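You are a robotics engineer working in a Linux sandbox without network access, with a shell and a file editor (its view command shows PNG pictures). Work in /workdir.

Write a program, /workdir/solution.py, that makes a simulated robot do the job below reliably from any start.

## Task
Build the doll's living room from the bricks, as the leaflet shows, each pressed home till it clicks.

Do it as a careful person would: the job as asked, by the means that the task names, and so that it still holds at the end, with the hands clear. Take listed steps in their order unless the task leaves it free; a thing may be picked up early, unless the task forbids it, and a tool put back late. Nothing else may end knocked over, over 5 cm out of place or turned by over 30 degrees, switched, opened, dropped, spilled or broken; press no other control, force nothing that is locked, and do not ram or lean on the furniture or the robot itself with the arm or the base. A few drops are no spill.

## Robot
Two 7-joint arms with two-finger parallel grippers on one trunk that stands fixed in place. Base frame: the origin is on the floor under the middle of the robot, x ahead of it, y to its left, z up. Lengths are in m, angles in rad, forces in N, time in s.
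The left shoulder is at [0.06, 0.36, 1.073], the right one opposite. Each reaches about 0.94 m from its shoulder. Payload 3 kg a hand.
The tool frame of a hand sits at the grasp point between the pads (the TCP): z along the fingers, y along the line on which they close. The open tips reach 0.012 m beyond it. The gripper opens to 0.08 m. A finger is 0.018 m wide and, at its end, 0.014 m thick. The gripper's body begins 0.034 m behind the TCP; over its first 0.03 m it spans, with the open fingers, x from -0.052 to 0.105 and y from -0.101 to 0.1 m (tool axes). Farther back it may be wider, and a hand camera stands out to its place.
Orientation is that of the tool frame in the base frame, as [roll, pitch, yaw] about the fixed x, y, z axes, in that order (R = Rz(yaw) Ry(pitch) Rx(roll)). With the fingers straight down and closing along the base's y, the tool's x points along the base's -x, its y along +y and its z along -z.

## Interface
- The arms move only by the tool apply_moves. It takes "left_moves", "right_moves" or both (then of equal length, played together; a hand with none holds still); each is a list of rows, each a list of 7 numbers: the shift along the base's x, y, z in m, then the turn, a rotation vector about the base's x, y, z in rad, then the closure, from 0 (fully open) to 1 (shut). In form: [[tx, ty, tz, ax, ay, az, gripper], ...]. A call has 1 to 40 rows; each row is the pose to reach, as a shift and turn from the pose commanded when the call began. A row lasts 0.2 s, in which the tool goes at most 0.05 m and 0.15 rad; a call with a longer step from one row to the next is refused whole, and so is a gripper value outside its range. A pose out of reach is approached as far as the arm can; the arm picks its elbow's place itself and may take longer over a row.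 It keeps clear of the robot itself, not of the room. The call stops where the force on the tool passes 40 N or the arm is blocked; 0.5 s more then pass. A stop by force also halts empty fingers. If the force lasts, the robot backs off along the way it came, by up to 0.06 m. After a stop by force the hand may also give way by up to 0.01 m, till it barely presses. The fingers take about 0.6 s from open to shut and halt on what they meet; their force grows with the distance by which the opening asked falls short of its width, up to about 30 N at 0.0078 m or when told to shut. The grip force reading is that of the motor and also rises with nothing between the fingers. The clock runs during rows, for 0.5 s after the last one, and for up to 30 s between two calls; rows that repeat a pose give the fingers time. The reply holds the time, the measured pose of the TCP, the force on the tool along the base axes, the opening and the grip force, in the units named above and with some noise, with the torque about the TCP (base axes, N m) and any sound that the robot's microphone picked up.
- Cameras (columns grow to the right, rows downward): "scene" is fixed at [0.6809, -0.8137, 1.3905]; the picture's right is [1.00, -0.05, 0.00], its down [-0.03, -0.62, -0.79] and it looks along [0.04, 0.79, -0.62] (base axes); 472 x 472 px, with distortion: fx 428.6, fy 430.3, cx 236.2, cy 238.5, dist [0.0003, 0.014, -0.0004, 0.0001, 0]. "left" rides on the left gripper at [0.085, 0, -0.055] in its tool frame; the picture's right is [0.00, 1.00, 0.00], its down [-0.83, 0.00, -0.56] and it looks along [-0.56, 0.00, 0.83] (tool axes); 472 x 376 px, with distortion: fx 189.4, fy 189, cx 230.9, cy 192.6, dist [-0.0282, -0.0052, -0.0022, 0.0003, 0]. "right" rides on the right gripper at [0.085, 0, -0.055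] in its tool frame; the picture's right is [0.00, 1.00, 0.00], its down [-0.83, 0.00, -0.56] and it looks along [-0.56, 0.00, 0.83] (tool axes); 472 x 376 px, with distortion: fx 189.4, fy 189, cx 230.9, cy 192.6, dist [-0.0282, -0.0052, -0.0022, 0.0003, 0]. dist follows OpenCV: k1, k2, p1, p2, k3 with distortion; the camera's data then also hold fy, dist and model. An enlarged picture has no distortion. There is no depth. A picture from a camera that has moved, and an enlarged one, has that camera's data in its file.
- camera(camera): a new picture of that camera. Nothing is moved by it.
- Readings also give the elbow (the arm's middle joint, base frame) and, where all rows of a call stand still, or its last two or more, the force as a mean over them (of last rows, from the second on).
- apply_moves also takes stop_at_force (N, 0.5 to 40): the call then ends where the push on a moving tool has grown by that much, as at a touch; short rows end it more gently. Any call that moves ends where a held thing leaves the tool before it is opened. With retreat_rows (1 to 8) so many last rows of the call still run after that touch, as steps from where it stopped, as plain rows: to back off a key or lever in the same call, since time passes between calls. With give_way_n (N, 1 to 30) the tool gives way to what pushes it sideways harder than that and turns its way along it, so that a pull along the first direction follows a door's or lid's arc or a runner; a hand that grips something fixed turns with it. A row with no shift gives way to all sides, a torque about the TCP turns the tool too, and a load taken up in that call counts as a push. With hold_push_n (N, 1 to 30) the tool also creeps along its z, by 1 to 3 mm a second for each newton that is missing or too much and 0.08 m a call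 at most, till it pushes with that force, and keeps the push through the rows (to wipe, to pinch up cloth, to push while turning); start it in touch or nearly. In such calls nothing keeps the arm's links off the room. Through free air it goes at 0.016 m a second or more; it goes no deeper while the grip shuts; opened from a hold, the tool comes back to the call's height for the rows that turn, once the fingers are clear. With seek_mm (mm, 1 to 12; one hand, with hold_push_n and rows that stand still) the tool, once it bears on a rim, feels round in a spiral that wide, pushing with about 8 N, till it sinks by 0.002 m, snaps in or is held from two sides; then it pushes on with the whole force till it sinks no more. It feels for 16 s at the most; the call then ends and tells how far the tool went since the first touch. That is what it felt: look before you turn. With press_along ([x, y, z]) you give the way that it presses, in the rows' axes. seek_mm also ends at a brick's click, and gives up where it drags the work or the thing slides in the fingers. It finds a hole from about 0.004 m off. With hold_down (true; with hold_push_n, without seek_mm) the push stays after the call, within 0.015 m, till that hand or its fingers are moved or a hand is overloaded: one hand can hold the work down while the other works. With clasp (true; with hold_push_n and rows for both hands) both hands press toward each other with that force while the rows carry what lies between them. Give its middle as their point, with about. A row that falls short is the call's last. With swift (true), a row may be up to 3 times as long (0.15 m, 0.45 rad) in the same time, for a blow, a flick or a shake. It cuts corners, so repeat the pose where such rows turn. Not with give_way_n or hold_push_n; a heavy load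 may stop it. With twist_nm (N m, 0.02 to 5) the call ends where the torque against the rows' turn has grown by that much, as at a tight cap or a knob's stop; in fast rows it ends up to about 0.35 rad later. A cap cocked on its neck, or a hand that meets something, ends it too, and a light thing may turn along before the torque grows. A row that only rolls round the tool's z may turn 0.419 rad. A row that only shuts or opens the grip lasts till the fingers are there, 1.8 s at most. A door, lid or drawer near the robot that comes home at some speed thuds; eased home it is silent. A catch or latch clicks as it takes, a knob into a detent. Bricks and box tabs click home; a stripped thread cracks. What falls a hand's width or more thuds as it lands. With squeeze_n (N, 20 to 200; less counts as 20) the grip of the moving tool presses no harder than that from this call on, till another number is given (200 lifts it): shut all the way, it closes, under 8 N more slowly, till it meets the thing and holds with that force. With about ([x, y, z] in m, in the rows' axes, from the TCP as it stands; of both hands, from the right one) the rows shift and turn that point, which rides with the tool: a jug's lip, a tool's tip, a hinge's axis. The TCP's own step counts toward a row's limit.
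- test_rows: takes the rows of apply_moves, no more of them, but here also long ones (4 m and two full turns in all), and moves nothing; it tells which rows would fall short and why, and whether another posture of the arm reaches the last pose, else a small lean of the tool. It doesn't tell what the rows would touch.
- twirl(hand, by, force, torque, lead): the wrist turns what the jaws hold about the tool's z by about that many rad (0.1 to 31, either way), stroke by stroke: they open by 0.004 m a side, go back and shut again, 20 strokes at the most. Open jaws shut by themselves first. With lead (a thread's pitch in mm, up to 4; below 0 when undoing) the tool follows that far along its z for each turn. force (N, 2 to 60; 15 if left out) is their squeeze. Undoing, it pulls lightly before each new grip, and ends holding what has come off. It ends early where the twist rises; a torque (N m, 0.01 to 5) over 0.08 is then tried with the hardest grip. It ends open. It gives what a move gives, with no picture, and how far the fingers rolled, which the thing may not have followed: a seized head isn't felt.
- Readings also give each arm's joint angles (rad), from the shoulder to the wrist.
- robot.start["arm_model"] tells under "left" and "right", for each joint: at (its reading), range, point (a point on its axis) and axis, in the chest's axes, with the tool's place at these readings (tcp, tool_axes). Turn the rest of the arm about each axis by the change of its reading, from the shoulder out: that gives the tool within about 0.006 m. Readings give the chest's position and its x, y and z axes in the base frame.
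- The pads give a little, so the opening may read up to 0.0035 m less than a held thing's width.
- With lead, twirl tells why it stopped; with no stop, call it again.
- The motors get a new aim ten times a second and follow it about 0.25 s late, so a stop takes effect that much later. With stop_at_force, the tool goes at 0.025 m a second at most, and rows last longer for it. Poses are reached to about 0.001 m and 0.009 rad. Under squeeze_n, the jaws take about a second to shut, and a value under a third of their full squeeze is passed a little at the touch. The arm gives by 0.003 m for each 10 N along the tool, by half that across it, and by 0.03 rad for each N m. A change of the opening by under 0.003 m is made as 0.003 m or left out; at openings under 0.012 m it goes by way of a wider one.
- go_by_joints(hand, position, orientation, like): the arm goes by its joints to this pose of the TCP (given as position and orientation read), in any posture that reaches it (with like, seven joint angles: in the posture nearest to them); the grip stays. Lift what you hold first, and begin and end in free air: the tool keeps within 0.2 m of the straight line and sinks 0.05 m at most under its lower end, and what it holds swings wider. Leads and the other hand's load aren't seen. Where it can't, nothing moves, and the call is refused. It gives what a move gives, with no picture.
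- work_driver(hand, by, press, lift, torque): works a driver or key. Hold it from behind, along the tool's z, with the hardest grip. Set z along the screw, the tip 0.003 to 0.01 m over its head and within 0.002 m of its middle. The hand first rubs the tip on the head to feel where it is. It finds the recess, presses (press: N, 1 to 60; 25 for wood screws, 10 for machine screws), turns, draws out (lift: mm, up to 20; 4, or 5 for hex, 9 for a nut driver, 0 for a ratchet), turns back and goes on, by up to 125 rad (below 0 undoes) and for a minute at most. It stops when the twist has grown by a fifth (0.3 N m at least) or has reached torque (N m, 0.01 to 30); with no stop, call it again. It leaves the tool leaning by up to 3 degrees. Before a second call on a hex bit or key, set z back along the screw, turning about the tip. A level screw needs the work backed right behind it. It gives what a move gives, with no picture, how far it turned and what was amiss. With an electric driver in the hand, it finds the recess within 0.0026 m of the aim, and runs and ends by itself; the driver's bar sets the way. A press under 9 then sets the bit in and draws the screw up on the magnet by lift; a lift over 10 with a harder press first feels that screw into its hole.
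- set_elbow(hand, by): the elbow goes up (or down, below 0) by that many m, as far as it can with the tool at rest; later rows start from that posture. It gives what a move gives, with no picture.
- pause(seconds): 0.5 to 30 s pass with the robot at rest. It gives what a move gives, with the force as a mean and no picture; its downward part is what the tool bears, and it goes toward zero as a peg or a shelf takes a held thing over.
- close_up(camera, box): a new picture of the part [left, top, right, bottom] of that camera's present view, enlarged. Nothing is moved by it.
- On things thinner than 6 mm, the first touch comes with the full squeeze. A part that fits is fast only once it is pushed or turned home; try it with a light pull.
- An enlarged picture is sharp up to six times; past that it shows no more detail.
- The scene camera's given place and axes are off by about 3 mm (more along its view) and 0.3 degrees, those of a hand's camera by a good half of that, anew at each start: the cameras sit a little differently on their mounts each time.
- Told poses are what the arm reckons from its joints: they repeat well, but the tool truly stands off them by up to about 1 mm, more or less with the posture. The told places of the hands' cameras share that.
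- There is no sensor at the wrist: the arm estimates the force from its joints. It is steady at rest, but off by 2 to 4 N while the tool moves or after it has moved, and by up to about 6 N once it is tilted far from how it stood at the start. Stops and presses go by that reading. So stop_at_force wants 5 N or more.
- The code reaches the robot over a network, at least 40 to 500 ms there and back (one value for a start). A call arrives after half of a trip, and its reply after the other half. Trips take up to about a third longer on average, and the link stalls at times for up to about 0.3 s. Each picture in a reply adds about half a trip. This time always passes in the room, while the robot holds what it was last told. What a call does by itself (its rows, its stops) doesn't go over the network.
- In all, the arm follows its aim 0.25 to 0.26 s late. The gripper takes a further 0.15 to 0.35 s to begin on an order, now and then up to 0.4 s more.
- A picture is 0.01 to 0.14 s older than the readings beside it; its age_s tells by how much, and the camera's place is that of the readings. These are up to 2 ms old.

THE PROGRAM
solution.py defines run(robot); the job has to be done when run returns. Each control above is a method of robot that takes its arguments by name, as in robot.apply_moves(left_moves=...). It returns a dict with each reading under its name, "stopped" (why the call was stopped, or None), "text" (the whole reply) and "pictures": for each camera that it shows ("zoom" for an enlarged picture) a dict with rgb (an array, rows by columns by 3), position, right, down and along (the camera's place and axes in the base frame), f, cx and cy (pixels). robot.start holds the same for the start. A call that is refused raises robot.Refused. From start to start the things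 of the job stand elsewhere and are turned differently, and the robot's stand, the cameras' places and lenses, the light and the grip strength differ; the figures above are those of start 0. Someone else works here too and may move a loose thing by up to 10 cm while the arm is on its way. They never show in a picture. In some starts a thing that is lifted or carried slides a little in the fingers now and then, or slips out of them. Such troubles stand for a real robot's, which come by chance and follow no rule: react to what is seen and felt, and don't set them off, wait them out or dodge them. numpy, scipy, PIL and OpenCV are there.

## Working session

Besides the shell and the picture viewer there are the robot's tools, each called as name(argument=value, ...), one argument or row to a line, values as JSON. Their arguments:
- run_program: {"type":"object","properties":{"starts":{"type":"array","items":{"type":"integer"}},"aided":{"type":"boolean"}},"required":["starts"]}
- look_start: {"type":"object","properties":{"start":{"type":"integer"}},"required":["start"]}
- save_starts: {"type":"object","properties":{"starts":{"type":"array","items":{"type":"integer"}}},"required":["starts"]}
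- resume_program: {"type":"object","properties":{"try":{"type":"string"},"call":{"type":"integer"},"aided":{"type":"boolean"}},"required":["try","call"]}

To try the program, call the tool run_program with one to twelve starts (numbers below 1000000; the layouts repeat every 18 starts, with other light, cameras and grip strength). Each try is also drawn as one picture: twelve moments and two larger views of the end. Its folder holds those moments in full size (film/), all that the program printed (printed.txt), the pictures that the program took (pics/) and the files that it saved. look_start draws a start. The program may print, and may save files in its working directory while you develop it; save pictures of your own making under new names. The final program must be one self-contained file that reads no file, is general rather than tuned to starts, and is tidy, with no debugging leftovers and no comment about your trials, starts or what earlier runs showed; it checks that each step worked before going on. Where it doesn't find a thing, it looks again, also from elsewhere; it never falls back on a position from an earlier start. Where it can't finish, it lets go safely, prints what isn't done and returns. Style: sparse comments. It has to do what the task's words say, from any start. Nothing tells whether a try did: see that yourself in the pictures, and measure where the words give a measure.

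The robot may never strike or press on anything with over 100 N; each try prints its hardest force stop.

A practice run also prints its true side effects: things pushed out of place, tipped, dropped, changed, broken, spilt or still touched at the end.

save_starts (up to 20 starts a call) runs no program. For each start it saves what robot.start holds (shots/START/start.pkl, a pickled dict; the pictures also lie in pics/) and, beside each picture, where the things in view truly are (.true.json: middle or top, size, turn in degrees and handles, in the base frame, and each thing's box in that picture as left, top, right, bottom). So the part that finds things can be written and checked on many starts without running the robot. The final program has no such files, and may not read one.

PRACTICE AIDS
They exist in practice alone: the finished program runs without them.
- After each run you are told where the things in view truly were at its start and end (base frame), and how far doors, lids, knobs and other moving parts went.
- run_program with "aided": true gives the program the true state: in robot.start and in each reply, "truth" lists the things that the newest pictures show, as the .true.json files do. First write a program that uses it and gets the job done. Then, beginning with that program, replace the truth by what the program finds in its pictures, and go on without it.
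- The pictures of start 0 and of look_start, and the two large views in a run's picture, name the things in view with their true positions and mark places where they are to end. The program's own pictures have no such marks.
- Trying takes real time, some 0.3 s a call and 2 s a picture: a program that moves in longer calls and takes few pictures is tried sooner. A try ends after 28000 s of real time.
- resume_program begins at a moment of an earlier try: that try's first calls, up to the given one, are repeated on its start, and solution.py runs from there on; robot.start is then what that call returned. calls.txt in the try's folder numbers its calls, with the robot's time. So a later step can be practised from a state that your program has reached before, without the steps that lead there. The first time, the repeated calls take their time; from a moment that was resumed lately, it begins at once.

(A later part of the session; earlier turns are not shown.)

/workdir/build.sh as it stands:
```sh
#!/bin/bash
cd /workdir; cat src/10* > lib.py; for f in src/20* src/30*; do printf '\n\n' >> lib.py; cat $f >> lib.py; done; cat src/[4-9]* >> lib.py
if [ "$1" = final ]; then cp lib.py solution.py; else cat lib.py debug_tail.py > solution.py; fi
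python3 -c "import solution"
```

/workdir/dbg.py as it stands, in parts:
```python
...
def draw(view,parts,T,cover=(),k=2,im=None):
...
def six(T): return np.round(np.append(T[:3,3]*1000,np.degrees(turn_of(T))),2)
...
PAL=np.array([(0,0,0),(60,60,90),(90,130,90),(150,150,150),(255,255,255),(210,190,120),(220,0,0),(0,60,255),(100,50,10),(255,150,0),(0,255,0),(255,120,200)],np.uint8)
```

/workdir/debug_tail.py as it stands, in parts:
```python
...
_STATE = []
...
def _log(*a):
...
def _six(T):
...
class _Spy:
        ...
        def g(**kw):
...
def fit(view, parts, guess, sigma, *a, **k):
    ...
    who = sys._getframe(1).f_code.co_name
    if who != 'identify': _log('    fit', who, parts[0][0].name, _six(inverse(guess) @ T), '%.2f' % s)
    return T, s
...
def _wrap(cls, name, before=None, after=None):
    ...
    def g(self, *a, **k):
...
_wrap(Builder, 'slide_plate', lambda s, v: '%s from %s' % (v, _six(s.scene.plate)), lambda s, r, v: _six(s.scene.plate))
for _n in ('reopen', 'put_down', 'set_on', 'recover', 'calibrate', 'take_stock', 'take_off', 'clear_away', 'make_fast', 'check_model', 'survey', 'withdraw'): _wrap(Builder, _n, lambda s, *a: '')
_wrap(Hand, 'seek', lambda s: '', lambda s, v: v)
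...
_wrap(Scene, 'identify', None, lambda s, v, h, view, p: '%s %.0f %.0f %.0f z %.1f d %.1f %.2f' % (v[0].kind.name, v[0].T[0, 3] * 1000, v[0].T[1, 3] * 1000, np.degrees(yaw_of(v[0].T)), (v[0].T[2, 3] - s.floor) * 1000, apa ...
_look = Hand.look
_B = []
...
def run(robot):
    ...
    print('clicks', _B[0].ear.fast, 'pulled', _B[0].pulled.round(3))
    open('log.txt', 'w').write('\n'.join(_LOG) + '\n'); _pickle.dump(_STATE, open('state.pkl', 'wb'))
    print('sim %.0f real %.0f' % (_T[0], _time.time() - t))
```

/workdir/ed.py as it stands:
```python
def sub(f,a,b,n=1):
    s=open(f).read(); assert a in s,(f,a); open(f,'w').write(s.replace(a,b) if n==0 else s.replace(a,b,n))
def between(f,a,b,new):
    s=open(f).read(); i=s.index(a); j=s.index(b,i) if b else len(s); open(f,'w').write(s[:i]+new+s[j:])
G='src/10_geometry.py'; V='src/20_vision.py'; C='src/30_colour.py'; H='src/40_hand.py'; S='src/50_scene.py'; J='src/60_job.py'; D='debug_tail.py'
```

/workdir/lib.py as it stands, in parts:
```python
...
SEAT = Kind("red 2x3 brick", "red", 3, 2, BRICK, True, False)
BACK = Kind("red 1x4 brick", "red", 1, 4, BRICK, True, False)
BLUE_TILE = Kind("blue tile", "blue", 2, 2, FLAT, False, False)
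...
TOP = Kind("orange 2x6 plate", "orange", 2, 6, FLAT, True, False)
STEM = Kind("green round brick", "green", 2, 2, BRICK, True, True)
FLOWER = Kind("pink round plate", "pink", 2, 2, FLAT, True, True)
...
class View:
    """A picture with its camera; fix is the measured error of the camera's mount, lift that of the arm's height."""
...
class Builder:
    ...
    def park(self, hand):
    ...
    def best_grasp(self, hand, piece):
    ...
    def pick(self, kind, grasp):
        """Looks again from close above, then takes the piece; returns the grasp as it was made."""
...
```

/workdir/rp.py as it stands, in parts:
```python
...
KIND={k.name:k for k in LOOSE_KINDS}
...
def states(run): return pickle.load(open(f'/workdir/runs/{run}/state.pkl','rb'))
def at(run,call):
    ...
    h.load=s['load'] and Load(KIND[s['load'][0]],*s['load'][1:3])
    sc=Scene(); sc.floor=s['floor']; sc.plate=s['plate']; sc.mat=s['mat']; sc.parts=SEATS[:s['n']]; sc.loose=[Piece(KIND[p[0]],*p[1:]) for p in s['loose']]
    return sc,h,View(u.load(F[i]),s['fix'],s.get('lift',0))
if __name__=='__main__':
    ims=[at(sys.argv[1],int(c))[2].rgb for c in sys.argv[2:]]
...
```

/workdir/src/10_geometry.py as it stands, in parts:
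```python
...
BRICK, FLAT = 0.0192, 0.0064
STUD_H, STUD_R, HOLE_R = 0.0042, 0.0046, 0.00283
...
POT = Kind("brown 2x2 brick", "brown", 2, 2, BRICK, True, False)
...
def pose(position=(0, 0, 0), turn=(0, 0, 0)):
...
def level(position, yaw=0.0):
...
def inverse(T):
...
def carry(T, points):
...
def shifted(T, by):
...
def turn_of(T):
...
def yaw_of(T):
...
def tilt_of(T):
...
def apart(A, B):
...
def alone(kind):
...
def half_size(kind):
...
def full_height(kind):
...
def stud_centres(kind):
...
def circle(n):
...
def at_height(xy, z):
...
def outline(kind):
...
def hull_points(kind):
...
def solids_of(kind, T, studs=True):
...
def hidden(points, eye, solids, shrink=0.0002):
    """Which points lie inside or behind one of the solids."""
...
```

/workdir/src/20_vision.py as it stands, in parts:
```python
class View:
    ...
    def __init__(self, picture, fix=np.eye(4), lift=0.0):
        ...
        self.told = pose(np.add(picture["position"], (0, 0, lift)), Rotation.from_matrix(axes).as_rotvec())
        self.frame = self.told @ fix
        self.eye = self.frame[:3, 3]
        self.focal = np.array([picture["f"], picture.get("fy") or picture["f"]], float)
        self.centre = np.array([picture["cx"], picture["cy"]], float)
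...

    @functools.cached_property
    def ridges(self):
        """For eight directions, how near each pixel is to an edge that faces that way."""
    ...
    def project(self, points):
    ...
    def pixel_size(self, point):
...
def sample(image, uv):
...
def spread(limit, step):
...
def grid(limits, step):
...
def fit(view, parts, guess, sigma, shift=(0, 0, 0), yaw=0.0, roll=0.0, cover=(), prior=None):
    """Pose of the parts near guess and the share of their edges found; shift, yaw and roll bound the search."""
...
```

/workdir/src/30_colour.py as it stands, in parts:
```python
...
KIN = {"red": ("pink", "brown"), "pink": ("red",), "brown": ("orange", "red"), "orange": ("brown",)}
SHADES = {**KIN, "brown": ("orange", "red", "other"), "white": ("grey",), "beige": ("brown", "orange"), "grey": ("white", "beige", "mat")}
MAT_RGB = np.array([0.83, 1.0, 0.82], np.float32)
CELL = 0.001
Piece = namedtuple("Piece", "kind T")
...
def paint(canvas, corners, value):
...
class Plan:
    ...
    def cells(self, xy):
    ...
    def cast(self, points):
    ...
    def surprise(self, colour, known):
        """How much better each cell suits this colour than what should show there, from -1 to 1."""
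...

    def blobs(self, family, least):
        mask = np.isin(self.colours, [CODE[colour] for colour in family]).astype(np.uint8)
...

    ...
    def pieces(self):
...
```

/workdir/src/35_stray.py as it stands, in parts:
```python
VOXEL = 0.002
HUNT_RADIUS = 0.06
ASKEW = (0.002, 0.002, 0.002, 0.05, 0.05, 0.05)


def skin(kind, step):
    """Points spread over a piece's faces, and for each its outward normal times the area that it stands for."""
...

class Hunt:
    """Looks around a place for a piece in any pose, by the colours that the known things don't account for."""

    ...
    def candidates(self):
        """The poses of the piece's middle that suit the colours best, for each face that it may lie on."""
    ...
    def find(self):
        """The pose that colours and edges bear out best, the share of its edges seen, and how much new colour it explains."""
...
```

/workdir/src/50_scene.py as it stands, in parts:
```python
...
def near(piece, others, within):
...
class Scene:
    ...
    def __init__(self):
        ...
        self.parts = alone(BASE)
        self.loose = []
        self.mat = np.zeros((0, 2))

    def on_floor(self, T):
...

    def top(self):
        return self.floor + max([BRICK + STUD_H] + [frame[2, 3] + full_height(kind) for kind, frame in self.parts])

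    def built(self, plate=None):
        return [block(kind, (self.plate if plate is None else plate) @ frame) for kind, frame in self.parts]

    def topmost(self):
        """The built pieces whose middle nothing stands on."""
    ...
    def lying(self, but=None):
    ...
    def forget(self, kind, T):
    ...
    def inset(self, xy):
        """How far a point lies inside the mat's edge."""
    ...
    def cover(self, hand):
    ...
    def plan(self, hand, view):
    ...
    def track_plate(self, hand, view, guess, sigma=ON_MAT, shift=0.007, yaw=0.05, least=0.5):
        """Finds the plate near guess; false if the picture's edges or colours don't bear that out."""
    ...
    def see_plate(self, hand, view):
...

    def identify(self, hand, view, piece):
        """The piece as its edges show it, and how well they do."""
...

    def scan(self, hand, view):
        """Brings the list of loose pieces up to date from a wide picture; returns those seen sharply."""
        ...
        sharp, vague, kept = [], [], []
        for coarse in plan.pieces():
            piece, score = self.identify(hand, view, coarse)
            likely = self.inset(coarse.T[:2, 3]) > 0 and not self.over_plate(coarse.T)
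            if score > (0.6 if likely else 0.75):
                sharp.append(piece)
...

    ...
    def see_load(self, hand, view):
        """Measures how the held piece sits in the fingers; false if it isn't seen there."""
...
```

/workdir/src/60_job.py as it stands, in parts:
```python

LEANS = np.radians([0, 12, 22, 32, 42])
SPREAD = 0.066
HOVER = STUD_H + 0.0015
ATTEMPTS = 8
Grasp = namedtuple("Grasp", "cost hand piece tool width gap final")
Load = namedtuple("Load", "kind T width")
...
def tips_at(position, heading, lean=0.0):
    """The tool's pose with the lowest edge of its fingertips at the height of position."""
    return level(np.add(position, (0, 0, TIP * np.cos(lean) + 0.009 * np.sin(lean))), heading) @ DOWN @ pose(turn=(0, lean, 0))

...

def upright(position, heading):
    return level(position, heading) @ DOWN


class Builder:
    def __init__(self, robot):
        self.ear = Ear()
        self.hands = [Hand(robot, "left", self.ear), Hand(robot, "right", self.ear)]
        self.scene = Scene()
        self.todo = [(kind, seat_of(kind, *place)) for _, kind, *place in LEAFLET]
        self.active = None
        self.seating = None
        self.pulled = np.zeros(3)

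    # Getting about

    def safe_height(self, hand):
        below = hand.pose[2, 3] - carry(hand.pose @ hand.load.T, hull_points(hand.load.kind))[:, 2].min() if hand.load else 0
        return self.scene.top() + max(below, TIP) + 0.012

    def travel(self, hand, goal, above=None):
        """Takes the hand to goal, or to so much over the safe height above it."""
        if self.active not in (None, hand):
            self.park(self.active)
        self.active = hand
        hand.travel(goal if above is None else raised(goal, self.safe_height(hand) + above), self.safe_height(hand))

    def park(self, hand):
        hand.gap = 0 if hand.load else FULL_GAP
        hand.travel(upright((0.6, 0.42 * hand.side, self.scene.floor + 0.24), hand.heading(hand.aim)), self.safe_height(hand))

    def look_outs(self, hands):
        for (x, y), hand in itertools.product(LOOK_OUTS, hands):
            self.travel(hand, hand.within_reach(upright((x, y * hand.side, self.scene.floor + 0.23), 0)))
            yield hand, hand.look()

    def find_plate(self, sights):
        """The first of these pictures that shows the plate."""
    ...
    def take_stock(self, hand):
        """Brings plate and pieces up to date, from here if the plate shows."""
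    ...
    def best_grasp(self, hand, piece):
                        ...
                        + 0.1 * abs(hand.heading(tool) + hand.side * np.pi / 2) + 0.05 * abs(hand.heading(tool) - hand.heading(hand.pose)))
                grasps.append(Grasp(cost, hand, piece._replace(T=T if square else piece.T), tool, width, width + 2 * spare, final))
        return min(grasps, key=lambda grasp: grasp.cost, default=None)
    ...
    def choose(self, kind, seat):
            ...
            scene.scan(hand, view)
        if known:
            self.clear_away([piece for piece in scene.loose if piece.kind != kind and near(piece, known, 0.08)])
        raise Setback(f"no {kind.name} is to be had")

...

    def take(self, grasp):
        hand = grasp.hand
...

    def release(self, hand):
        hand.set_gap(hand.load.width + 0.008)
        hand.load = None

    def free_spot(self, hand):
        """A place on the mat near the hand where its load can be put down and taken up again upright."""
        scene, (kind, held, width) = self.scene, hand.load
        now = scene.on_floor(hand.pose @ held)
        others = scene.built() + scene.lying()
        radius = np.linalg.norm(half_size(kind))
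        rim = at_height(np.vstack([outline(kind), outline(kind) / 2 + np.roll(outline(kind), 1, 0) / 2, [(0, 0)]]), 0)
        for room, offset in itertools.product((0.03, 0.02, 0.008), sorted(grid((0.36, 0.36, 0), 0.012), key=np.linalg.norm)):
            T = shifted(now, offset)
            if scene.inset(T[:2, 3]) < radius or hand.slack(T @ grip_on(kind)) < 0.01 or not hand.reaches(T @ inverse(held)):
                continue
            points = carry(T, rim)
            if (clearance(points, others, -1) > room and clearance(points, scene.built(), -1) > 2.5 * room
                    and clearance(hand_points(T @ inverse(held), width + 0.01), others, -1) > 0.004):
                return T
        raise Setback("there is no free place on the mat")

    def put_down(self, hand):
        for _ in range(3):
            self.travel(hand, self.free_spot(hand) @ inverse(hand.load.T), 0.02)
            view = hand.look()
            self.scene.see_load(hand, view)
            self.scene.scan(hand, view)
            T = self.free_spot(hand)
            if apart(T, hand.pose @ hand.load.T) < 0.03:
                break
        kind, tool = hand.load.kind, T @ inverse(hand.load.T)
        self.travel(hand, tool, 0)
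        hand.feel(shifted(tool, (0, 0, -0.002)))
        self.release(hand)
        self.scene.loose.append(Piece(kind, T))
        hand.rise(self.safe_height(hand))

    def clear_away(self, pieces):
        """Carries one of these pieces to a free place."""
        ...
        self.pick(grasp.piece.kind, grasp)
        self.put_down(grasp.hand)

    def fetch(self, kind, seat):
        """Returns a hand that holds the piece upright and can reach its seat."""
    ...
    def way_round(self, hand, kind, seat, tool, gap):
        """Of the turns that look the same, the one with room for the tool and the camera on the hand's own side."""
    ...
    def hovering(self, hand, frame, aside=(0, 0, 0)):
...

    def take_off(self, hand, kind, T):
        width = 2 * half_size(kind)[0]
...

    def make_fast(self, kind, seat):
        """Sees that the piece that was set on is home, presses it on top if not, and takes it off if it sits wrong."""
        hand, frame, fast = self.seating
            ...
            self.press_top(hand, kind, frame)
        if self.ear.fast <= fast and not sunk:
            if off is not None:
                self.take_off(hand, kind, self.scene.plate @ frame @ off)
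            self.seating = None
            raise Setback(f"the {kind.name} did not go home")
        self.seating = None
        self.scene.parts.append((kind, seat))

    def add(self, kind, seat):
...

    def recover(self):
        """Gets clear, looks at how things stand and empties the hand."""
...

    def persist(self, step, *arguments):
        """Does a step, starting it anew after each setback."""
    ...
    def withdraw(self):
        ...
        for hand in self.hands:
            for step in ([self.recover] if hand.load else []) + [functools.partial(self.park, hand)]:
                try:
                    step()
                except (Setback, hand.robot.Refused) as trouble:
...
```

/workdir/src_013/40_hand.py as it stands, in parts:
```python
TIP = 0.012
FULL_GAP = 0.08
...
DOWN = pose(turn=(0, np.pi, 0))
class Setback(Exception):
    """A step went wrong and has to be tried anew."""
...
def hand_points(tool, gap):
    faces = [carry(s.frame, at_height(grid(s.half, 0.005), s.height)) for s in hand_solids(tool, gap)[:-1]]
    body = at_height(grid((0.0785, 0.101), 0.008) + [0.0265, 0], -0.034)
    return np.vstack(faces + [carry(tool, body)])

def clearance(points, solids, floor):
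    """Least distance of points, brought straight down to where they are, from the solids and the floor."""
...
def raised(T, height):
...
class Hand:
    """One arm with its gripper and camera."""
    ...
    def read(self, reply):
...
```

```bash
cd /workdir && python3 - <<'E'
from ed import *
sub(C,'''    def blobs(self, family, least):''','''    def strangest(self, colour, known, around):
        """The place on or by the mat, the nearer to around the better, that shows this colour unaccounted for."""
        amount = cv2.blur(self.surprise(colour, known), (15, 15))
        likely = (amount > 0.4) & (ndimage.distance_transform_edt(~self.on_mat) * CELL < 0.04)
        places = at_height(self.origin + CELL * np.argwhere(likely), self.floor)
        if not len(places):
            return None
        place = places[np.argmax(amount[likely] - 3 * np.linalg.norm(places - around, axis=1))]
        return place + (self.eye - place) * BRICK / (self.eye[2] - self.floor)

    def blobs(self, family, least):''')
sub(H,'''    body = at_height(grid((0.0785, 0.101), 0.008) + [0.0265, 0], -0.034)
    return np.vstack(faces + [carry(tool, body)])''','''    body = grid((0.0785, 0.101), 0.008) + [0.0265, 0]
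    return np.vstack(faces + [carry(tool, at_height(body, -0.034)), carry(tool, at_height(body[::3], -0.064))])''')
sub(S,'''        self.loose = []
''','''        self.loose = []
        self.strays = []
''')
sub(S,'''    def top(self):
        return self.floor + max([BRICK + STUD_H] + [frame[2, 3] + full_height(kind) for kind, frame in self.parts])
''','''    def top(self):
        heights = [frame[2, 3] + full_height(kind) for kind, frame in self.parts]
        return self.floor + max(BRICK + STUD_H, *heights) + 0.04 * bool(self.strays)

    def known(self):
        return [Piece(kind, self.plate @ frame) for kind, frame in self.parts] + self.loose
''')
sub(S,'''        for coarse in plan.pieces():
            piece, score''','''        for coarse in plan.pieces():
            if any(stray.kind.colour == coarse.kind.colour for stray in self.strays) and not near(coarse, self.loose, 0.015):
                continue
            piece, score''')
sub(J,'''LEANS = np.radians([0, 12, 22, 32, 42])
''','''LEANS = np.radians([0, 12, 22, 32, 42])
BACK_LEANS = np.radians([-20, -10])
''')
sub(J,"ATTEMPTS = 8","ATTEMPTS = 10")
sub(J,"0.009 * np.sin(lean)","0.009 * abs(np.sin(lean))")
sub(J,'''def upright(position, heading):
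    return level(position, heading) @ DOWN
''','''def upright(position, heading):
    return level(position, heading) @ DOWN


def laying(kind, held):
    """The tool's pose that lays a held piece on the plane z = 0, as nearly upright as the tool can lean."""
    leans = np.linspace(BACK_LEANS[0], LEANS[-1], 32)
    tool = min((tips_at((0, 0, 0.001), 0, lean) for lean in leans), key=lambda tool: tilt_of(tool @ held))
    return shifted(tool, (0, 0, max(-carry(tool @ held, hull_points(kind))[:, 2].min(), 0)))


def pinches(piece):
    """The ways to get a piece in any pose between the pads, as cost, tool and width, the best first."""
    kind, T = piece
    points, normals = skin(kind, 0.002)
    areas = np.linalg.norm(normals, axis=1)
    middle, found = T @ pose((0, 0, kind.height / 2)), []
    axis = T[:2, 2] if kind.round else T[:2, np.argmin(np.abs(T[2, :2]))]
    for turn, lean in itertools.product(np.radians(np.arange(0, 360, 15)), (*BACK_LEANS, *LEANS)):
        centred = upright(middle[:3, 3], np.arctan2(axis[1], axis[0]) + turn) @ pose(turn=(0, lean, 0))
        held = inverse(centred) @ T
        p, facing = carry(held, points), normals @ held[1, :3] / areas
        tilt = tilt_of(laying(kind, held) @ held)
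        for ahead, up in itertools.product(spread(max(np.ptp(p[:, 0]) / 2 - 0.008, 0), 0.005), np.arange(0, 0.044, 0.0015)):
            tool = shifted(centred @ pose((ahead, 0, 0)), (0, 0, up))
            x, y, z = (p - (ahead, 0, 0) - up * centred[2, :3]).T
            swept = (np.abs(x) < 0.009) & (z < TIP)
            if not swept.any() or z.min() < -0.03:
                continue
            low, high = y[swept].min(), y[swept].max()
            touching = [swept & (z > -0.007) & side for side in ((y < low + 0.003) & (facing < -0.6), (y > high - 0.003) & (facing > 0.6))]
            if min(areas[side].sum() for side in touching) > 3e-5:
                hold = min((areas * facing ** 8)[side].sum() for side in touching)
                cost = tilt * (5 + 20 * np.ptp(p[:, 0])) + abs(lean) + 40 * abs(ahead) - np.log(min(hold, 1.5e-4))
                found.append((cost, tool @ pose((0, (low + high) / 2, 0)), high - low))
    return sorted(found, key=lambda pinch: pinch[0])
''')
between(J,"    def take(self, grasp):","    def release(self",'''    def take(self, grasp, give=0.004):
        """Goes down over the piece and shuts; it may measure so much less than the grasp's width."""
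        hand, (kind, T) = grasp.hand, grasp.piece
        hand.gap = grasp.gap
        hand.move(raised(grasp.tool, max(carry(T, hull_points(kind))[:, 2].max(), T[2, 3] + BRICK + STUD_H) + TIP + 0.008), 0.02)
        if hand.feel(grasp.tool):
            if hand.pose[2, 3] > grasp.tool[2, 3] + 0.002:
                raise Setback("the fingers met something on the way down")
            hand.nudge((0, 0, 0.001))
        hand.set_gap(0)
        if not -give < hand.opening - grasp.width < 0.003:
            hand.set_gap(grasp.gap)
            raise Setback(f"the grip on the {kind.name} missed")
        held = inverse(hand.here()) @ T
        hand.load = Load(kind, shifted(held, (0, -carry(held, (0, 0, kind.height / 2))[1], 0)), hand.opening)

''')
sub(J,"piece._replace(T=T if square else piece.T)","piece._replace(T=T if square else level(T[:3, 3], yaw_of(piece.T)))")
sub(J,"hand.set_gap(hand.load.width + 0.008)","hand.set_gap(hand.load.width + 0.0085)")
between(J,"    def free_spot(self, hand):","    def clear_away(",'''    def free_spot(self, hand):
        """The tool's pose at a place nearby where its load can be put down and taken up again upright."""
        scene, (kind, held, width) = self.scene, hand.load
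        here = level((*hand.pose[:2, 3], scene.floor), hand.heading(hand.aim)) @ laying(kind, held)
        others = scene.built() + scene.lying()
        radius = np.linalg.norm(half_size(kind))
        shadow = carry(here @ held, skin(kind, 0.008)[0]) * (1, 1, 0)
        for room, offset in itertools.product((0.03, 0.02, 0.008), sorted(grid((0.36, 0.36, 0), 0.012), key=np.linalg.norm)):
            tool = shifted(here, offset)
            if scene.inset(tool[:2, 3]) < radius + room or hand.slack(upright(tool[:3, 3], 0)) < 0.01 or not hand.reaches(tool):
                continue
            if (clearance(shadow + offset, others, -1) > room and clearance(shadow + offset, scene.built(), -1) > 2.5 * room
                    and clearance(hand_points(tool, width + 0.01), others, -1) > 0.004):
                return tool
        raise Setback("there is no free place on the mat")

    def put_down(self, hand):
        """Lays the held piece on the mat; returns it as it was let go."""
        for _ in range(3):
            self.travel(hand, self.free_spot(hand), 0.02)
            view = hand.look()
            self.scene.see_load(hand, view)
            self.scene.scan(hand, view)
            tool = self.free_spot(hand)
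            if apart(tool, hand.pose) < 0.03:
                break
        self.travel(hand, tool, 0)
        hand.feel(shifted(tool, (0, 0, -0.002)))
        piece = Piece(hand.load.kind, tool @ hand.load.T)
        self.release(hand)
        hand.rise(self.safe_height(hand))
        return piece

''')
sub(J,'''        self.put_down(grasp.hand)

    def fetch''','''        self.scene.loose.append(self.put_down(grasp.hand))

    def fetch''')
sub(J,'''            self.put_down(grasp.hand)
        raise Setback(f"the {kind.name} can't be gripped upright")
''','''            self.scene.loose.append(self.put_down(grasp.hand))
        raise Setback(f"the {kind.name} can't be gripped upright")

    # Getting back a piece that has gone astray

    def whereabouts(self, stray):
        """Places to look: where a picture shows the piece's colour unaccounted for, and where it was last."""
        scene, tried = self.scene, []
        for hand, view in itertools.chain([(self.active, self.active.look())], self.look_outs(self.hands)):
            scene.see_plate(hand, view)
            for place in (scene.plan(hand, view).strangest(stray.kind.colour, scene.known(), stray.T[:3, 3]), stray.T[:3, 3]):
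                if place is not None and all(np.linalg.norm((place - other)[:2]) > 0.025 for other in tried):
                    tried.append(place)
                    yield place

    def locate(self, kind, place):
        """The piece as it lies near place, seen from three sides; None if it isn't there."""
        scene, hand = self.scene, self.hands[0 if place[1] > 0.04 * -self.active.side else 1]
        hunt = Hunt(kind, place, scene.known(), scene.floor)
        hand.gap = FULL_GAP
        for heading in sorted(np.array([0, -np.pi / 2, -np.pi]) * hand.side, reverse=hand.heading(hand.aim) > -hand.side * np.pi / 2):
            self.travel(hand, hand.within_reach(upright(hunt.place + (0, 0, 0.13), heading)))
            view = hand.look(hunt.place + (0, 0, BRICK), 0.12)
            hunt.add(view, scene.plan(hand, view), hand.cover())
        T, score, worth = hunt.find()
        return Piece(kind, T) if score > 0.45 and worth > 0.1 else None

    def any_grasp(self, piece):
        """The best grasp of a piece in any pose that leaves the fingers room, if there is one."""
        scene, options = self.scene, pinches(piece)
        others = [solid for solid in scene.built() + scene.lying() if apart(solid.frame, piece.T) < 0.3]
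        hands = sorted(self.hands, key=lambda hand: hand is not self.active)
        grasps = []
        for spare, room in ((0.007, 0.003), (0.004, 0.001)):
            for (cost, tool, width), hand in itertools.product(options, hands):
                if width + 2 * spare > FULL_GAP or not hand.reaches(tool) or hand.side * tool[1, 3] < -0.15:
                    continue
                points = np.vstack([hand_points(tool, gap) for gap in (width, width + 2 * spare)])
                if points[:, 2].min() > scene.floor + 0.002 and clearance(points + (0, 0, room - 0.0007), others, -1) > room:
                    grasps.append(Grasp(cost - 100 * spare, hand, piece, tool, width, width + 2 * spare, False))
                    break
        return min(grasps, key=lambda grasp: grasp.cost, default=None)

    def retrieve(self):
        """Finds the latest stray piece and, unless it stands on the mat ready to be taken, moves it nearer to that."""
        scene, kind = self.scene, self.scene.strays[-1].kind
        piece = next(filter(None, (self.locate(kind, place) for place in self.whereabouts(scene.strays[-1]))), None)
        if piece is None:
            scene.strays.pop()
            return
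        standing = Piece(kind, scene.on_floor(piece.T))
        if tilt_of(piece.T) < 0.1 and piece.T[2, 3] < scene.floor + 0.004 and self.grasps([standing]):
            scene.strays.pop()
            scene.loose.append(standing)
            return
        scene.strays[-1] = piece
        grasp = self.any_grasp(piece)
        if grasp is None:
            self.clear_away([other for other in scene.loose if near(other, [piece], 0.1)])
            return
        grasp.hand.gap = grasp.gap
        self.travel(grasp.hand, grasp.tool, 0)
        self.take(grasp, 0.35 * grasp.width)
        scene.strays.pop()
        scene.strays.append(self.put_down(grasp.hand))
''')
sub(J,'''        if known:
            self.clear_away([piece for piece in scene.loose if piece.kind != kind and near(piece, known, 0.08)])
''','''        stray = next((piece for piece in known if piece.kind == kind), Piece(kind, scene.plate))
        scene.forget(*stray)
        scene.strays.append(stray)
''')
between(J,"    def take_off(self","    def make_fast(","")
sub(J,'''presses it on top if not, and takes it off if it sits wrong."""''','''and presses it on top if not."""''')
sub(J,'''        if self.ear.fast <= fast and not sunk:
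            if off is not None:
                self.take_off(hand, kind, self.scene.plate @ frame @ off)
            self.seating = None
            raise Setback(f"the {kind.name} did not go home")
        self.seating = None
''','''        self.seating = None
        if self.ear.fast <= fast and not sunk:
            self.scene.strays.append(Piece(kind, self.scene.plate @ frame))
            raise Setback(f"the {kind.name} did not go home")
''')
between(J,"    def recover(self):","    def persist(",'''    def get_clear(self, hand):
        """Lifts the hand clear, looks at how things stand and puts down what it still holds."""
        scene = self.scene
        if hand.load and (self.seating or hand.opening < hand.load.width - 0.005):
            if not self.seating:
                scene.strays.append(Piece(hand.load.kind, hand.pose @ hand.load.T))
            self.release(hand)
        hand.rise(self.safe_height(hand))
        hand.move(hand.within_reach(raised(hand.aim, scene.floor + 0.15)), 0.02)
        if len(scene.mat):
            self.take_stock(hand)
        if hand.load:
            scene.strays.append(self.put_down(hand))

    def recover(self):
        self.get_clear(self.active)
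        for _ in range(5):
            if self.scene.strays:
                self.retrieve()
        self.scene.strays.clear()

''')
sub(J,"for step in ([self.recover] if hand.load else []) + [functools.partial(self.park, hand)]:\n                try:\n                    step()",
      "for step in (self.get_clear, self.park) if hand.load else (self.park,):\n                try:\n                    step(hand)")
sub(D,"'take_off', ","'retrieve', ")
sub(D,"_look = Hand.look","""_wrap(Builder, 'locate', lambda s, k, p: '%s %s' % (k.name, p.round(3)), lambda s, v, *a: v and _six(v.T))
_wrap(Builder, 'any_grasp', None, lambda s, g, p: g and '%s cost %.2f w %.3f gap %.3f heading %.0f lean %.0f held %s' % (g.hand.name, g.cost, g.width, g.gap, np.degrees(g.hand.heading(g.tool)), np.degrees(np.arcsin(g.tool[2, 0])), _six(inverse(g.tool) @ p.T)))
_HUNTS = []
_find = Hunt.find
def _find2(self):
    t = _time.time(); v = _find(self); _log('    hunt', _six(v[0]), 'tilt %.0f z %.1f score %.2f worth %.2f t %.0f' % (np.degrees(tilt_of(v[0])), (v[0][2, 3] - self.floor) * 1000, v[1], v[2], _time.time() - t))
    _HUNTS.append(dict(calls=[s['call'] for s in _STATE[-3:]], kind=self.kind.name, place=self.place, found=v)); return v
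Hunt.find = _find2
INJECT = 0
_RNG = np.random.default_rng()
_bring = Builder.bring
_DONE = {}
def _bring2(self, hand, seat):
    n = len(self.todo)
    if _DONE.get(n, 0) < 1 and _RNG.random() < INJECT:
        _DONE[n] = _DONE.get(n, 0) + 1
        kind, held, width = hand.load
        frame = self.way_round(hand, kind, seat, inverse(held), width + 0.008)
        goal = raised(self.hovering(hand, frame), self.safe_height(hand))
        hand.rise(self.safe_height(hand))
        mode = _RNG.choice(['path', 'seat', 'any'], p=[0.45, 0.1, 0.45])
        if mode == 'any':
            goal = hand.within_reach(level((*carry(self.scene.plate, (_RNG.uniform(-0.075, 0.075), hand.side * _RNG.uniform(-0.03, 0.11), 0))[:2], goal[2, 3]), -hand.side * _RNG.uniform(0, 3)) @ DOWN)
        poses = hand.path(goal, 0.04)
        far = [i for i, T in enumerate(poses) if apart(T, goal) < 0.16]
        cut = len(poses) - 1 if mode != 'path' else max(_RNG.choice(far) - 2, 0)
        poses = (poses + [goal] * 3)[:cut + 4]
        if len(poses) > 22:
            hand.play(poses[:-12]); cut -= len(poses) - 12; poses = poses[-12:]
        rows = [[*(T[:3, 3] - hand.aim[:3, 3]), *turn_of(T @ inverse(hand.aim)), 1 if i < cut else 1 - min(width + 0.014, 0.08) / FULL_GAP] for i, T in enumerate(poses)]
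        hand.read(hand.robot.apply_moves(**{hand.name + '_moves': np.array(rows).tolist()}))
        hand.aim = hand.pose; hand.set_gap(0)
        _log('INJECTED', mode)
        raise Setback('injected drop')
    _DONE[n] = 1
    return _bring(self, hand, seat)
Builder.bring = _bring2
_look = Hand.look""")
sub(D,"_pickle.dump(_STATE, open('state.pkl', 'wb'))","_pickle.dump(_STATE, open('state.pkl', 'wb')); _pickle.dump(_HUNTS, open('hunts.pkl', 'wb'))")
sub(D,"if who != 'identify':","if who not in ('identify', 'find'):")
sub('rp.py',"Piece(KIND[p[0]],*p[1:])","Piece(KIND[p[0]],p[1])")
E
./build.sh && cat > hunt.py <<'E'
from rp import *
def setup(run,calls,kind,place):
    got=[at(run,c) for c in calls]; sc=got[0][0]
    hunt=Hunt(kind,np.array(place),sc.known(),sc.floor)
    for s,h,v in got: hunt.add(v,sc.plan(h,v),h.cover())
    return hunt,got
def crop(view,im,p,k,half=0.055):
    u=view.project(p)*k; r=half/view.pixel_size(p)*k
    M=np.array([[150/r,0,150-u[0]*150/r],[0,150/r,150-u[1]*150/r]])
    return cv2.warpAffine(im,M,(300,300),flags=cv2.INTER_AREA)
def show(hunt,T):
    p=carry(T,hunt.middle)
    return [crop(v,draw(v,alone(hunt.kind),T,c,3),p,3) for v,c in hunt.views]
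if __name__=='__main__':
    sc,h,v=at('013_start117',436); sc.loose=[p for p in sc.loose if p.kind!=POT]
    place=sc.plan(h,v).strangest('brown',sc.known(),h.pose[:3,3]); print(place)
    t=time.time()
    hunt=Hunt(POT,place,sc.known(),sc.floor)
    for c in (436,442,445):
        s,h,v=at('013_start117',c); hunt.add(v,sc.plan(h,v),h.cover())
    print(time.time()-t)
    for w,T in hunt.candidates(): print(round(w,3),six(T))
    print(time.time()-t)
    T,s,w=hunt.find(); print(six(T),s,w,time.time()-t)
    montage(show(hunt,T),'v/a.png',3,1)
    P=pinches(Piece(POT,T)); print(len(P),time.time()-t)
    for c,tool,w in P[:5]: print(c,six(inverse(T)@tool@DOWN),w)
E
python3 hunt.py
```

```text
Traceback (most recent call last):
  File "<string>", line 1, in <module>
    import solution
  File "/workdir/solution.py", line 1787, in <module>
    _find = Hunt.find
            ^^^^
NameError: name 'Hunt' is not defined
python3.13: can't open file '/workdir/hunt.py': [Errno 2] No such file or directory
```

```bash
cd /workdir && sed -i 's/cat src\/\[4-9\]\* >> lib.py/cat src\/35* src\/[4-9]* >> lib.py/' build.sh && ./build.sh; cat > hunt.py <<'E'
from rp import *
def setup(run,calls,kind,place):
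    got=[at(run,c) for c in calls]; sc=got[0][0]
    hunt=Hunt(kind,np.array(place),sc.known(),sc.floor)
    for s,h,v in got: hunt.add(v,sc.plan(h,v),h.cover())
    return hunt,got
def crop(view,im,p,k,half=0.055):
    u=view.project(p)*k; r=half/view.pixel_size(p)*k
    M=np.array([[150/r,0,150-u[0]*150/r],[0,150/r,150-u[1]*150/r]])
    return cv2.warpAffine(im,M,(300,300),flags=cv2.INTER_AREA)
def show(hunt,T):
    p=carry(T,hunt.middle)
    return [crop(v,draw(v,alone(hunt.kind),T,c,3),p,3) for v,c in hunt.views]
if __name__=='__main__':
    sc,h,v=at('013_start117',436); sc.loose=[p for p in sc.loose if p.kind!=POT]
    place=sc.plan(h,v).strangest('brown',sc.known(),h.pose[:3,3]); print(place)
    t=time.time()
    hunt=Hunt(POT,place,sc.known(),sc.floor)
    for c in (436,442,445):
        s,h,v=at('013_start117',c); hunt.add(v,sc.plan(h,v),h.cover())
    print(time.time()-t)
    for w,T in hunt.candidates(): print(round(w,3),six(T))
    print(time.time()-t)
    T,s,w=hunt.find(); print(six(T),s,w,time.time()-t)
    montage(show(hunt,T),'v/a.png',3,1)
    P=pinches(Piece(POT,T)); print(len(P),time.time()-t)
    for c,tool,w in P[:5]: print(c,six(inverse(T)@tool@DOWN),w)
E
python3 hunt.py
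```

```text
NoneTraceback (most recent call last):
  File "/workdir/hunt.py", line 18, in <module>
    hunt=Hunt(POT,place,sc.known(),sc.floor)
  File "/workdir/lib.py", line 717, in __init__
    self.place = np.array([*place[:2], floor])
                            ~~~~~^^^^
TypeError: 'NoneType' object is not subscriptable
```

```bash
cd /workdir && python3 - <<'E'
from rp import *
ims=[]
for c in (436,442,448):
    sc,h,v=at('013_start117',c); sc.loose=[p for p in sc.loose if p.kind!=POT]
    pl=sc.plan(h,v); s=pl.surprise('brown',sc.known())
    u=pl.cells(sc.plate[:2,3]).astype(int); sl=np.s_[max(u[1]-130,0):u[1]+130,max(u[0]-160,0):u[0]+130]
    ims+=[cv2.resize(PAL[pl.colours][sl],(435,390)),cv2.resize(np.repeat((s[sl]*127+128).astype(np.uint8)[...,None],3,2),(435,390))]
montage(ims,'v/a.png',2,1)
E
```

```text
(no output)
```

View /workdir/v/a.png

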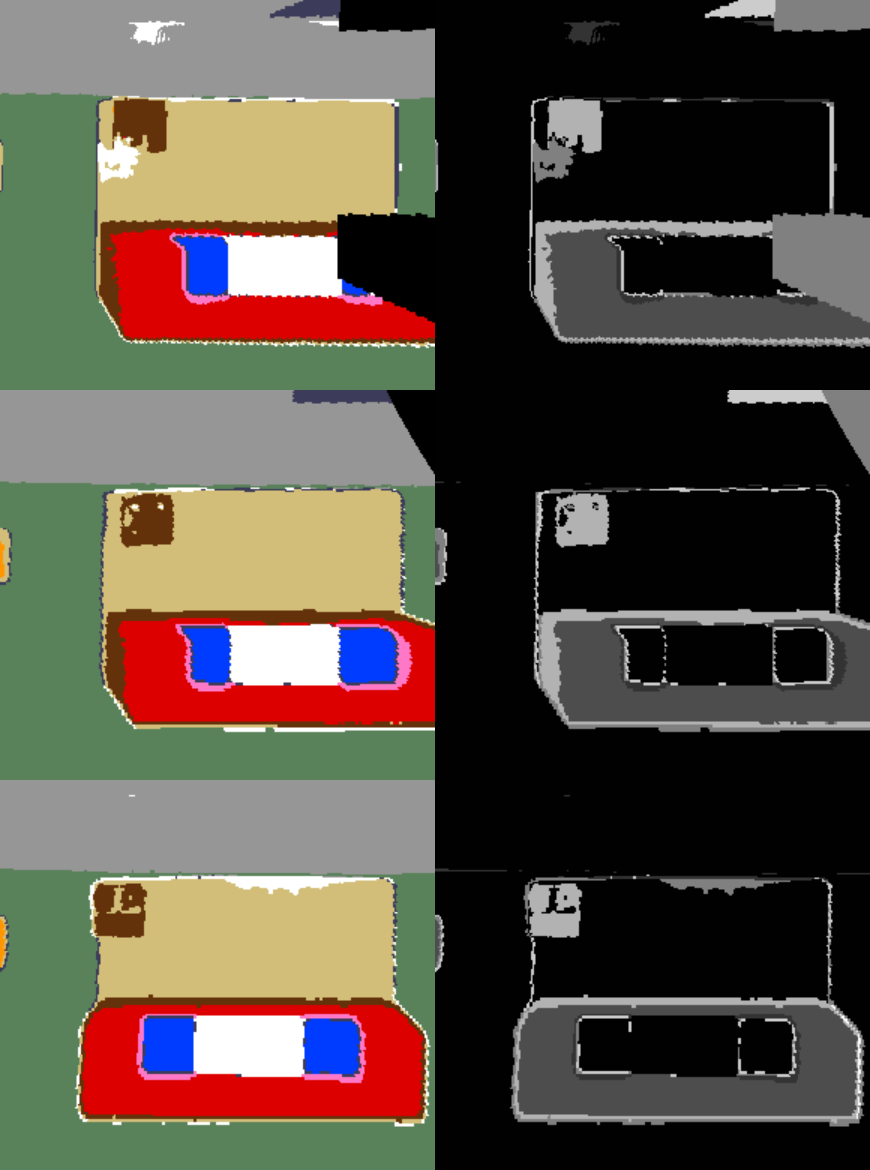

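```bash
cd /workdir && python3 - <<'E'
from ed import *
X='src/35_stray.py'
between(X,"class Hunt:",None,'''def wires(kind):
    """Points along a piece's edges and stud holes, their tangents, and the normals of the two faces that meet there."""
    up, rows = np.array([0, 0, 1.0]), []
    corners = at_height(outline(kind), 0)
    sides = np.roll(corners, -1, 0) - corners
    lengths = np.linalg.norm(sides, axis=1)
    normals = np.cross(sides, up) / lengths[:, None]
    for i, (corner, side) in enumerate(zip(corners, sides)):
        count = max(int(lengths[i] / 0.005), 1)
        for share, top in itertools.product((np.arange(count) + 0.5) / count, (0, 1)):
            rows.append((corner + share * side + top * kind.height * up, side / lengths[i], normals[i], (2 * top - 1) * up))
        for height in () if kind.round else np.arange(0.003, kind.height, 0.005):
            rows.append((corner + height * up, up, normals[i], normals[i - 1]))
    for centre, out in itertools.product(at_height(stud_centres(kind), full_height(kind)), at_height(circle(6), 0)):
        rows.append((centre + HOLE_R * out, np.cross(up, out), up, up))
    return np.array(rows).transpose(1, 0, 2)


class Hunt:
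    """Looks around a place for a piece in any pose, by its edges and by colour that the known things don't account for.

    A guess is a row of x, y, height over first touch, and a rotation vector, for the piece's middle.
    """

    def __init__(self, kind, place, known, floor):
        self.kind, self.known, self.floor = kind, known, floor
        self.place, self.middle = np.array([*place[:2], floor]), np.array([0, 0, kind.height / 2])
        self.solids = [solid for part in known for solid in solids_of(*part, studs=False) if apart(solid.frame, pose(place)) < 0.25]
        reach = HUNT_RADIUS + np.linalg.norm(half_size(kind)) + 0.005
        self.origin = self.place - (reach, reach, 0)
        self.shape = np.ceil(np.array([2 * reach, 2 * reach, 0.1]) / VOXEL).astype(int)
        self.ground = np.zeros(self.shape[:2])
        for other, T in known:
            layer = np.zeros(self.ground.shape, np.uint8)
            paint(layer, ((carry(T, at_height(outline(other), 0)) - self.origin) / VOXEL - 0.5)[:, 1::-1], 1)
            height = T[2, 3] - floor + other.height + 0.7 * STUD_H * other.studs
            self.ground = np.maximum(self.ground, height * cv2.erode(layer, np.ones((3, 3))))
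        points, normals = skin(kind, 0.006)
        self.skin, self.normals = points - self.middle, normals / (np.linalg.norm(normals, axis=1).sum() / 4)
        points, self.tangents, *self.faces = wires(kind)
        self.wire = points - self.middle
        self.sights = []

    def add(self, view, plan, cover):
        voxels = self.origin + VOXEL * (np.argwhere(np.ones(self.shape)) + 0.5)
        gain = cv2.GaussianBlur(plan.surprise(self.kind.colour, self.known), (0, 0), 1.2)
        gain = sample(gain, plan.cast(voxels).reshape(self.shape[0], -1, 2)).ravel()
        shown = ~hidden(voxels, view.eye, self.solids, 0.002)
        ridges = np.array([cv2.GaussianBlur(ridge, (0, 0), 1.3) for ridge in view.ridges])
        self.sights.append(Sight(view, cover + self.solids, gain * shown, shown, ridges))

    def voxel(self, points):
        cells = np.moveaxis(((points - self.origin) / VOXEL).astype(int), -1, 0)
        return np.ravel_multi_index(cells, self.shape, mode="clip")

    def weigh(self, guesses, by_edges=True):
        """For each guess the piece's middle, how well the colours suit it, and how well the edges do."""
        R = Rotation.from_rotvec(guesses[:, 3:]).as_matrix()
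        turned = R.transpose(0, 2, 1)
        wire = self.wire @ turned + at_height(guesses[:, :2], 0)[:, None]
        points = self.skin @ turned + at_height(guesses[:, :2], 0)[:, None]
        touch = [(self.ground.flat[self.voxel(p) // self.shape[2]] - p[..., 2]).max(1) for p in (wire, points)]
        lift = at_height(np.zeros((len(R), 2)), self.floor + np.maximum(*touch) + guesses[:, 2])
        middles, wire = at_height(guesses[:, :2], lift[:, 2]), wire + lift[:, None]
        faces_at, wire_at, tangents = self.voxel(points + lift[:, None]), self.voxel(wire), self.tangents @ turned
        colour, edges = np.zeros((2, len(R)))
        for view, _, gain, shown, ridges in self.sights:
            toward = view.eye - middles
            toward = np.einsum("ni,nij->nj", toward / np.linalg.norm(toward, axis=1, keepdims=True), R)
            colour += (np.maximum(toward @ self.normals.T, 0) * gain[faces_at]).sum(1)
            if by_edges:
                uv = view.project(wire)
                along = view.project(wire + 1e-4 * tangents) - uv
                way = np.round(np.arctan2(-along[..., 0], along[..., 1]) * 8 / np.pi).astype(int) % 8
                uv = np.clip(np.round(uv).astype(int), 0, view.size - 1)
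                seen = shown[wire_at] & (np.maximum(*(toward @ face.T for face in self.faces)) > 0.1)
                edges += (ridges[way, uv[..., 1], uv[..., 0]] * seen).sum(1) / (seen.sum(1) + 10)
        return middles, colour / len(self.sights), edges / len(self.sights)

    def climb(self, guesses, sizes, edge_weight, random):
        """Improves each guess by random steps of these sizes."""
        for size in sizes:
            steps = size * random.normal(size=(10, len(guesses), 6)) * (0.005, 0.005, 0.003, 0.15, 0.15, 0.25)
            steps *= random.random(steps.shape) < 0.6
            steps[0] = 0
            tries = np.tile(guesses, (10, 1))
            steps = steps.reshape(tries.shape)
            tries[:, 3:] = (Rotation.from_rotvec(steps[:, 3:]) * Rotation.from_rotvec(tries[:, 3:])).as_rotvec()
            tries[:, :3] += steps[:, :3]
            tries[:, 2] = np.clip(tries[:, 2], -0.003, 0.003)
            _, colour, edges = self.weigh(tries, edge_weight > 0)
            guesses = tries[(colour + edge_weight * edges).reshape(10, -1).argmax(0) * len(guesses) + np.arange(len(guesses))]
        return guesses

    def candidates(self):
        """The few likeliest poses, each with how well the colours suit it."""
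        random, found = np.random.default_rng(0), []

        def scatter(centres, radius, count, face):
            xy = centres[random.integers(len(centres), size=count), :2] + random.uniform(-radius, radius, (count, 2))
            tilts = random.normal(size=(count, 3)) * (0.4, 0.4, 0) * random.integers(2, size=(count, 1))
            turns = Rotation.from_rotvec(tilts) * Rotation.from_euler("z", random.uniform(0, 2 * np.pi, (count, 1))) * face
            return np.column_stack([xy, np.zeros(count), turns.as_rotvec()])

        def best(guesses, count, edge_weight):
            _, colour, edges = self.weigh(guesses, edge_weight > 0)
            return guesses[np.argsort(-colour - edge_weight * edges)[:count]]

        for face in Rotation.from_rotvec(np.pi / 2 * np.array([(0, 0, 0), (1, 0, 0), (0, 1, 0), (2, 0, 0)])):
            rough = self.climb(best(scatter(self.place[None], HUNT_RADIUS, 4000, face), 20, 0), np.geomspace(1, 0.3, 8), 0, random)
            guesses = np.vstack([rough, best(scatter(rough, 0.005, 4000, face), 25, EDGE_WEIGHT)])
            found.append(self.climb(guesses, np.geomspace(0.9, 0.08, 22), EDGE_WEIGHT, random))
        found = best(np.vstack(found), 60, EDGE_WEIGHT)
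        distinct, hull = [], hull_points(self.kind)
        for guess, middle, colour, _ in zip(found, *self.weigh(found)):
            T = pose(middle, guess[3:]) @ pose(-self.middle)
            if all(cdist(carry(T, hull), carry(other, hull)).min(1).max() > 0.004 for other, _ in distinct):
                distinct.append((T, colour))
        return distinct[:6]

    def find(self):
        """The pose that the pictures bear out best, the share of its edges seen, and how much new colour it explains."""
        tries = []
        for T, colour in self.candidates():
            fits = [fit(sight.view, alone(self.kind), T, ASKEW, (0.002, 0.002, 0), 0.03, cover=sight.cover) for sight in self.sights]
            steps = np.mean([np.append(S[:3, 3], turn_of(S)) for S in (inverse(T) @ found for found, _ in fits)], 0)
            tries.append((T @ pose(steps[:3], steps[3:]), np.mean([score for _, score in fits]), colour))
        return max(tries, key=lambda t: t[1] + 0.5 * t[2])
''')
sub(X,"ASKEW = (0.002, 0.002, 0.002, 0.05, 0.05, 0.05)\n",'''EDGE_WEIGHT = 4
ASKEW = (0.0015, 0.0015, 0.0015, 0.04, 0.04, 0.04)
Sight = namedtuple("Sight", "view cover gain shown ridges")
''')
between(C,"SHADES =","MAT_RGB =",'''SHADES = {**KIN, "brown": ("other",), "white": ("grey",), "grey": ("white", "beige", "mat")}
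''')
sub(V,'''        self.frame = self.told @ fix
        self.eye = self.frame[:3, 3]
''','''        self.frame = self.told @ fix
''')
sub(V,'''    @functools.cached_property
    def ridges''','''    @property
    def eye(self):
        return self.frame[:3, 3]

    @functools.cached_property
    def ridges''')
sub(S,'''    def identify(self''','''    def align(self, hand, view):
        """Corrects a picture's place so that the plate, if it shows, lies where it is known to be."""
        known = self.plate
        if self.track_plate(hand, view, known):
            view.frame, self.plate = known @ inverse(self.plate) @ view.frame, known

    def identify(self''')
sub(J,'''            hunt.add(view, scene.plan''','''            scene.align(hand, view)
            hunt.add(view, scene.plan''')
sub('hunt.py',"for v,c in hunt.views]","for v,c,*_ in hunt.sights]")
sub('hunt.py',"for s,h,v in got: hunt.add","for s,h,v in got: sc.align(h,v); hunt.add")
sub('hunt.py',"c); hunt.add","c); sc.align(h,v); hunt.add")
sub('hunt.py',"for w,T in hunt.candidates()","for T,w in hunt.candidates()")
E
./build.sh && python3 hunt.py
```

```text
[ 0.67081635 -0.13449113  0.76438709]
5.478044509887695
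0.556 [ 671.54 -127.71  775.39   -2.26  179.77   -1.97]
0.629 [ 671.47 -119.43  776.68  134.89   -1.1     0.75]
0.564 [ 671.16 -129.91  776.36 -175.06    0.4    -4.52]
0.587 [ 671.32 -128.13  755.18   -0.98   -0.99  -90.15]
8.024704217910767
[ 671.62 -127.79  775.22   -1.71  179.97   -2.18] 0.8541166026673274 0.5562754512394003 10.840742349624634
13231 14.740253686904907
20.784312307662024 [ -0.    -0.     9.6  115.59 115.59 -21.82] 0.03160210535074914
20.784312307662024 [  0.    -0.04   8.1  115.59 115.59 -21.82] 0.03160209401626349
20.784312307662024 [  0.    -0.07   6.6  115.59 115.59 -21.82] 0.03160208268177783
20.784312307662024 [  0.    -0.11   5.1  115.59 115.59 -21.82] 0.03160207134729218
20.784312307662024 [  0.    -0.15   3.6  115.59 115.59 -21.82] 0.03160183865425903
```

```bash
cd /workdir && cat > exp_under.py <<'E'

def _build(self):
    for hand in self.hands:
        self.park(hand)
    for step, hand in itertools.product((self.survey, self.calibrate), self.hands):
        self.persist(step, hand)
    hand = self.hands[1]
    for kind in (SEAT, BACK, BLUE_TILE, POT, TOP, STEM, FLOWER):
        gs = list(filter(None, (self.best_grasp(hand, p) for p in self.scene.loose if p.kind == kind)))
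        if not gs:
            print('no', kind.name); continue
        try:
            g = self.pick(kind, min(gs, key=lambda g: g.cost))
            self.travel(hand, upright((0.62, -0.4, 1.1), np.pi / 2), 0)
            hand.move(upright((0.62, -0.5, 1.15), np.pi / 2) @ pose(turn=(0, 1.65, 0)))
            v = View(hand.robot.camera(camera='scene')['pictures']['scene'])
            u = v.project(hand.pose[:3, 3])
            r = hand.robot.close_up(camera='scene', box=[int(x) for x in (*(u - 70), *(u + 70))])
            cv2.imwrite('under_%s.png' % kind.name.replace(' ', '_'), r['pictures']['zoom']['rgb'][..., ::-1])
            hand.move(upright((0.62, -0.4, 1.1), np.pi / 2))
            hand.move(upright((0.7, -0.3, 0.9), np.pi / 2))
            self.scene.loose.append(self.put_down(hand))
        except Setback as e:
            print(e); self.recover()
Builder.build = _build
E
cat lib.py debug_tail.py exp_under.py > solution.py; python3 - <<'E'
import json,glob
for s in range(18):
    f=glob.glob(f'/workdir/shots/{s}/pics/*scene.true.json')
    if f:
        d=json.load(open(f[0])); d=d if isinstance(d,list) else d.get('things',d)
        print(s,[ (t['name'][:12]) for t in d if (t.get('middle') or t.get('top'))[1]<-0.05] if isinstance(d,list) else d.keys())
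E
```

```text
Traceback (most recent call last):
  File "<stdin>", line 6, in <module>
TypeError: 'NoneType' object is not subscriptable
```

```bash
cd /workdir && python3 - <<'E'
from rp import *
for n in (108,109,110,111,112,113,114,115,116,117,124,125):
    s=states(f'013_start{n}')[12]
    print(n,sorted(set(p[0] for p in s['loose'] if p[1][1,3]<0)))
E
```

```text
108 ['brown 2x2 brick', 'orange 2x6 plate', 'red 2x3 brick', 'white 2x2 brick', 'white tile']
109 ['brown 2x2 brick', 'orange 2x6 plate', 'red 2x3 brick', 'white 2x2 brick', 'white tile']
110 ['brown 2x2 brick', 'orange 2x6 plate', 'red 2x3 brick', 'white 2x2 brick', 'white tile']
111 ['brown 2x2 brick', 'orange 2x6 plate', 'red 2x3 brick', 'white 2x2 brick', 'white tile']
112 ['brown 2x2 brick', 'orange 2x6 plate', 'red 2x3 brick', 'white 2x2 brick', 'white tile']
113 ['brown 2x2 brick', 'orange 2x6 plate', 'red 2x3 brick', 'white 2x2 brick', 'white tile']
114 ['brown 2x2 brick', 'orange 2x6 plate', 'red 2x3 brick', 'white 2x2 brick', 'white tile']
115 ['brown 2x2 brick', 'orange 2x6 plate', 'red 2x3 brick', 'white 2x2 brick', 'white tile']
116 ['brown 2x2 brick', 'orange 2x6 plate', 'red 1x4 brick', 'red 2x3 brick', 'white 2x2 brick', 'white tile']
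117 ['brown 2x2 brick', 'orange 2x6 plate', 'red 2x3 brick', 'white 2x2 brick', 'white tile']
124 ['brown 2x2 brick', 'orange 2x6 plate', 'red 2x3 brick', 'white 2x2 brick', 'white tile']
125 ['brown 2x2 brick', 'orange 2x6 plate', 'red 2x3 brick', 'white 2x2 brick', 'white tile']
```

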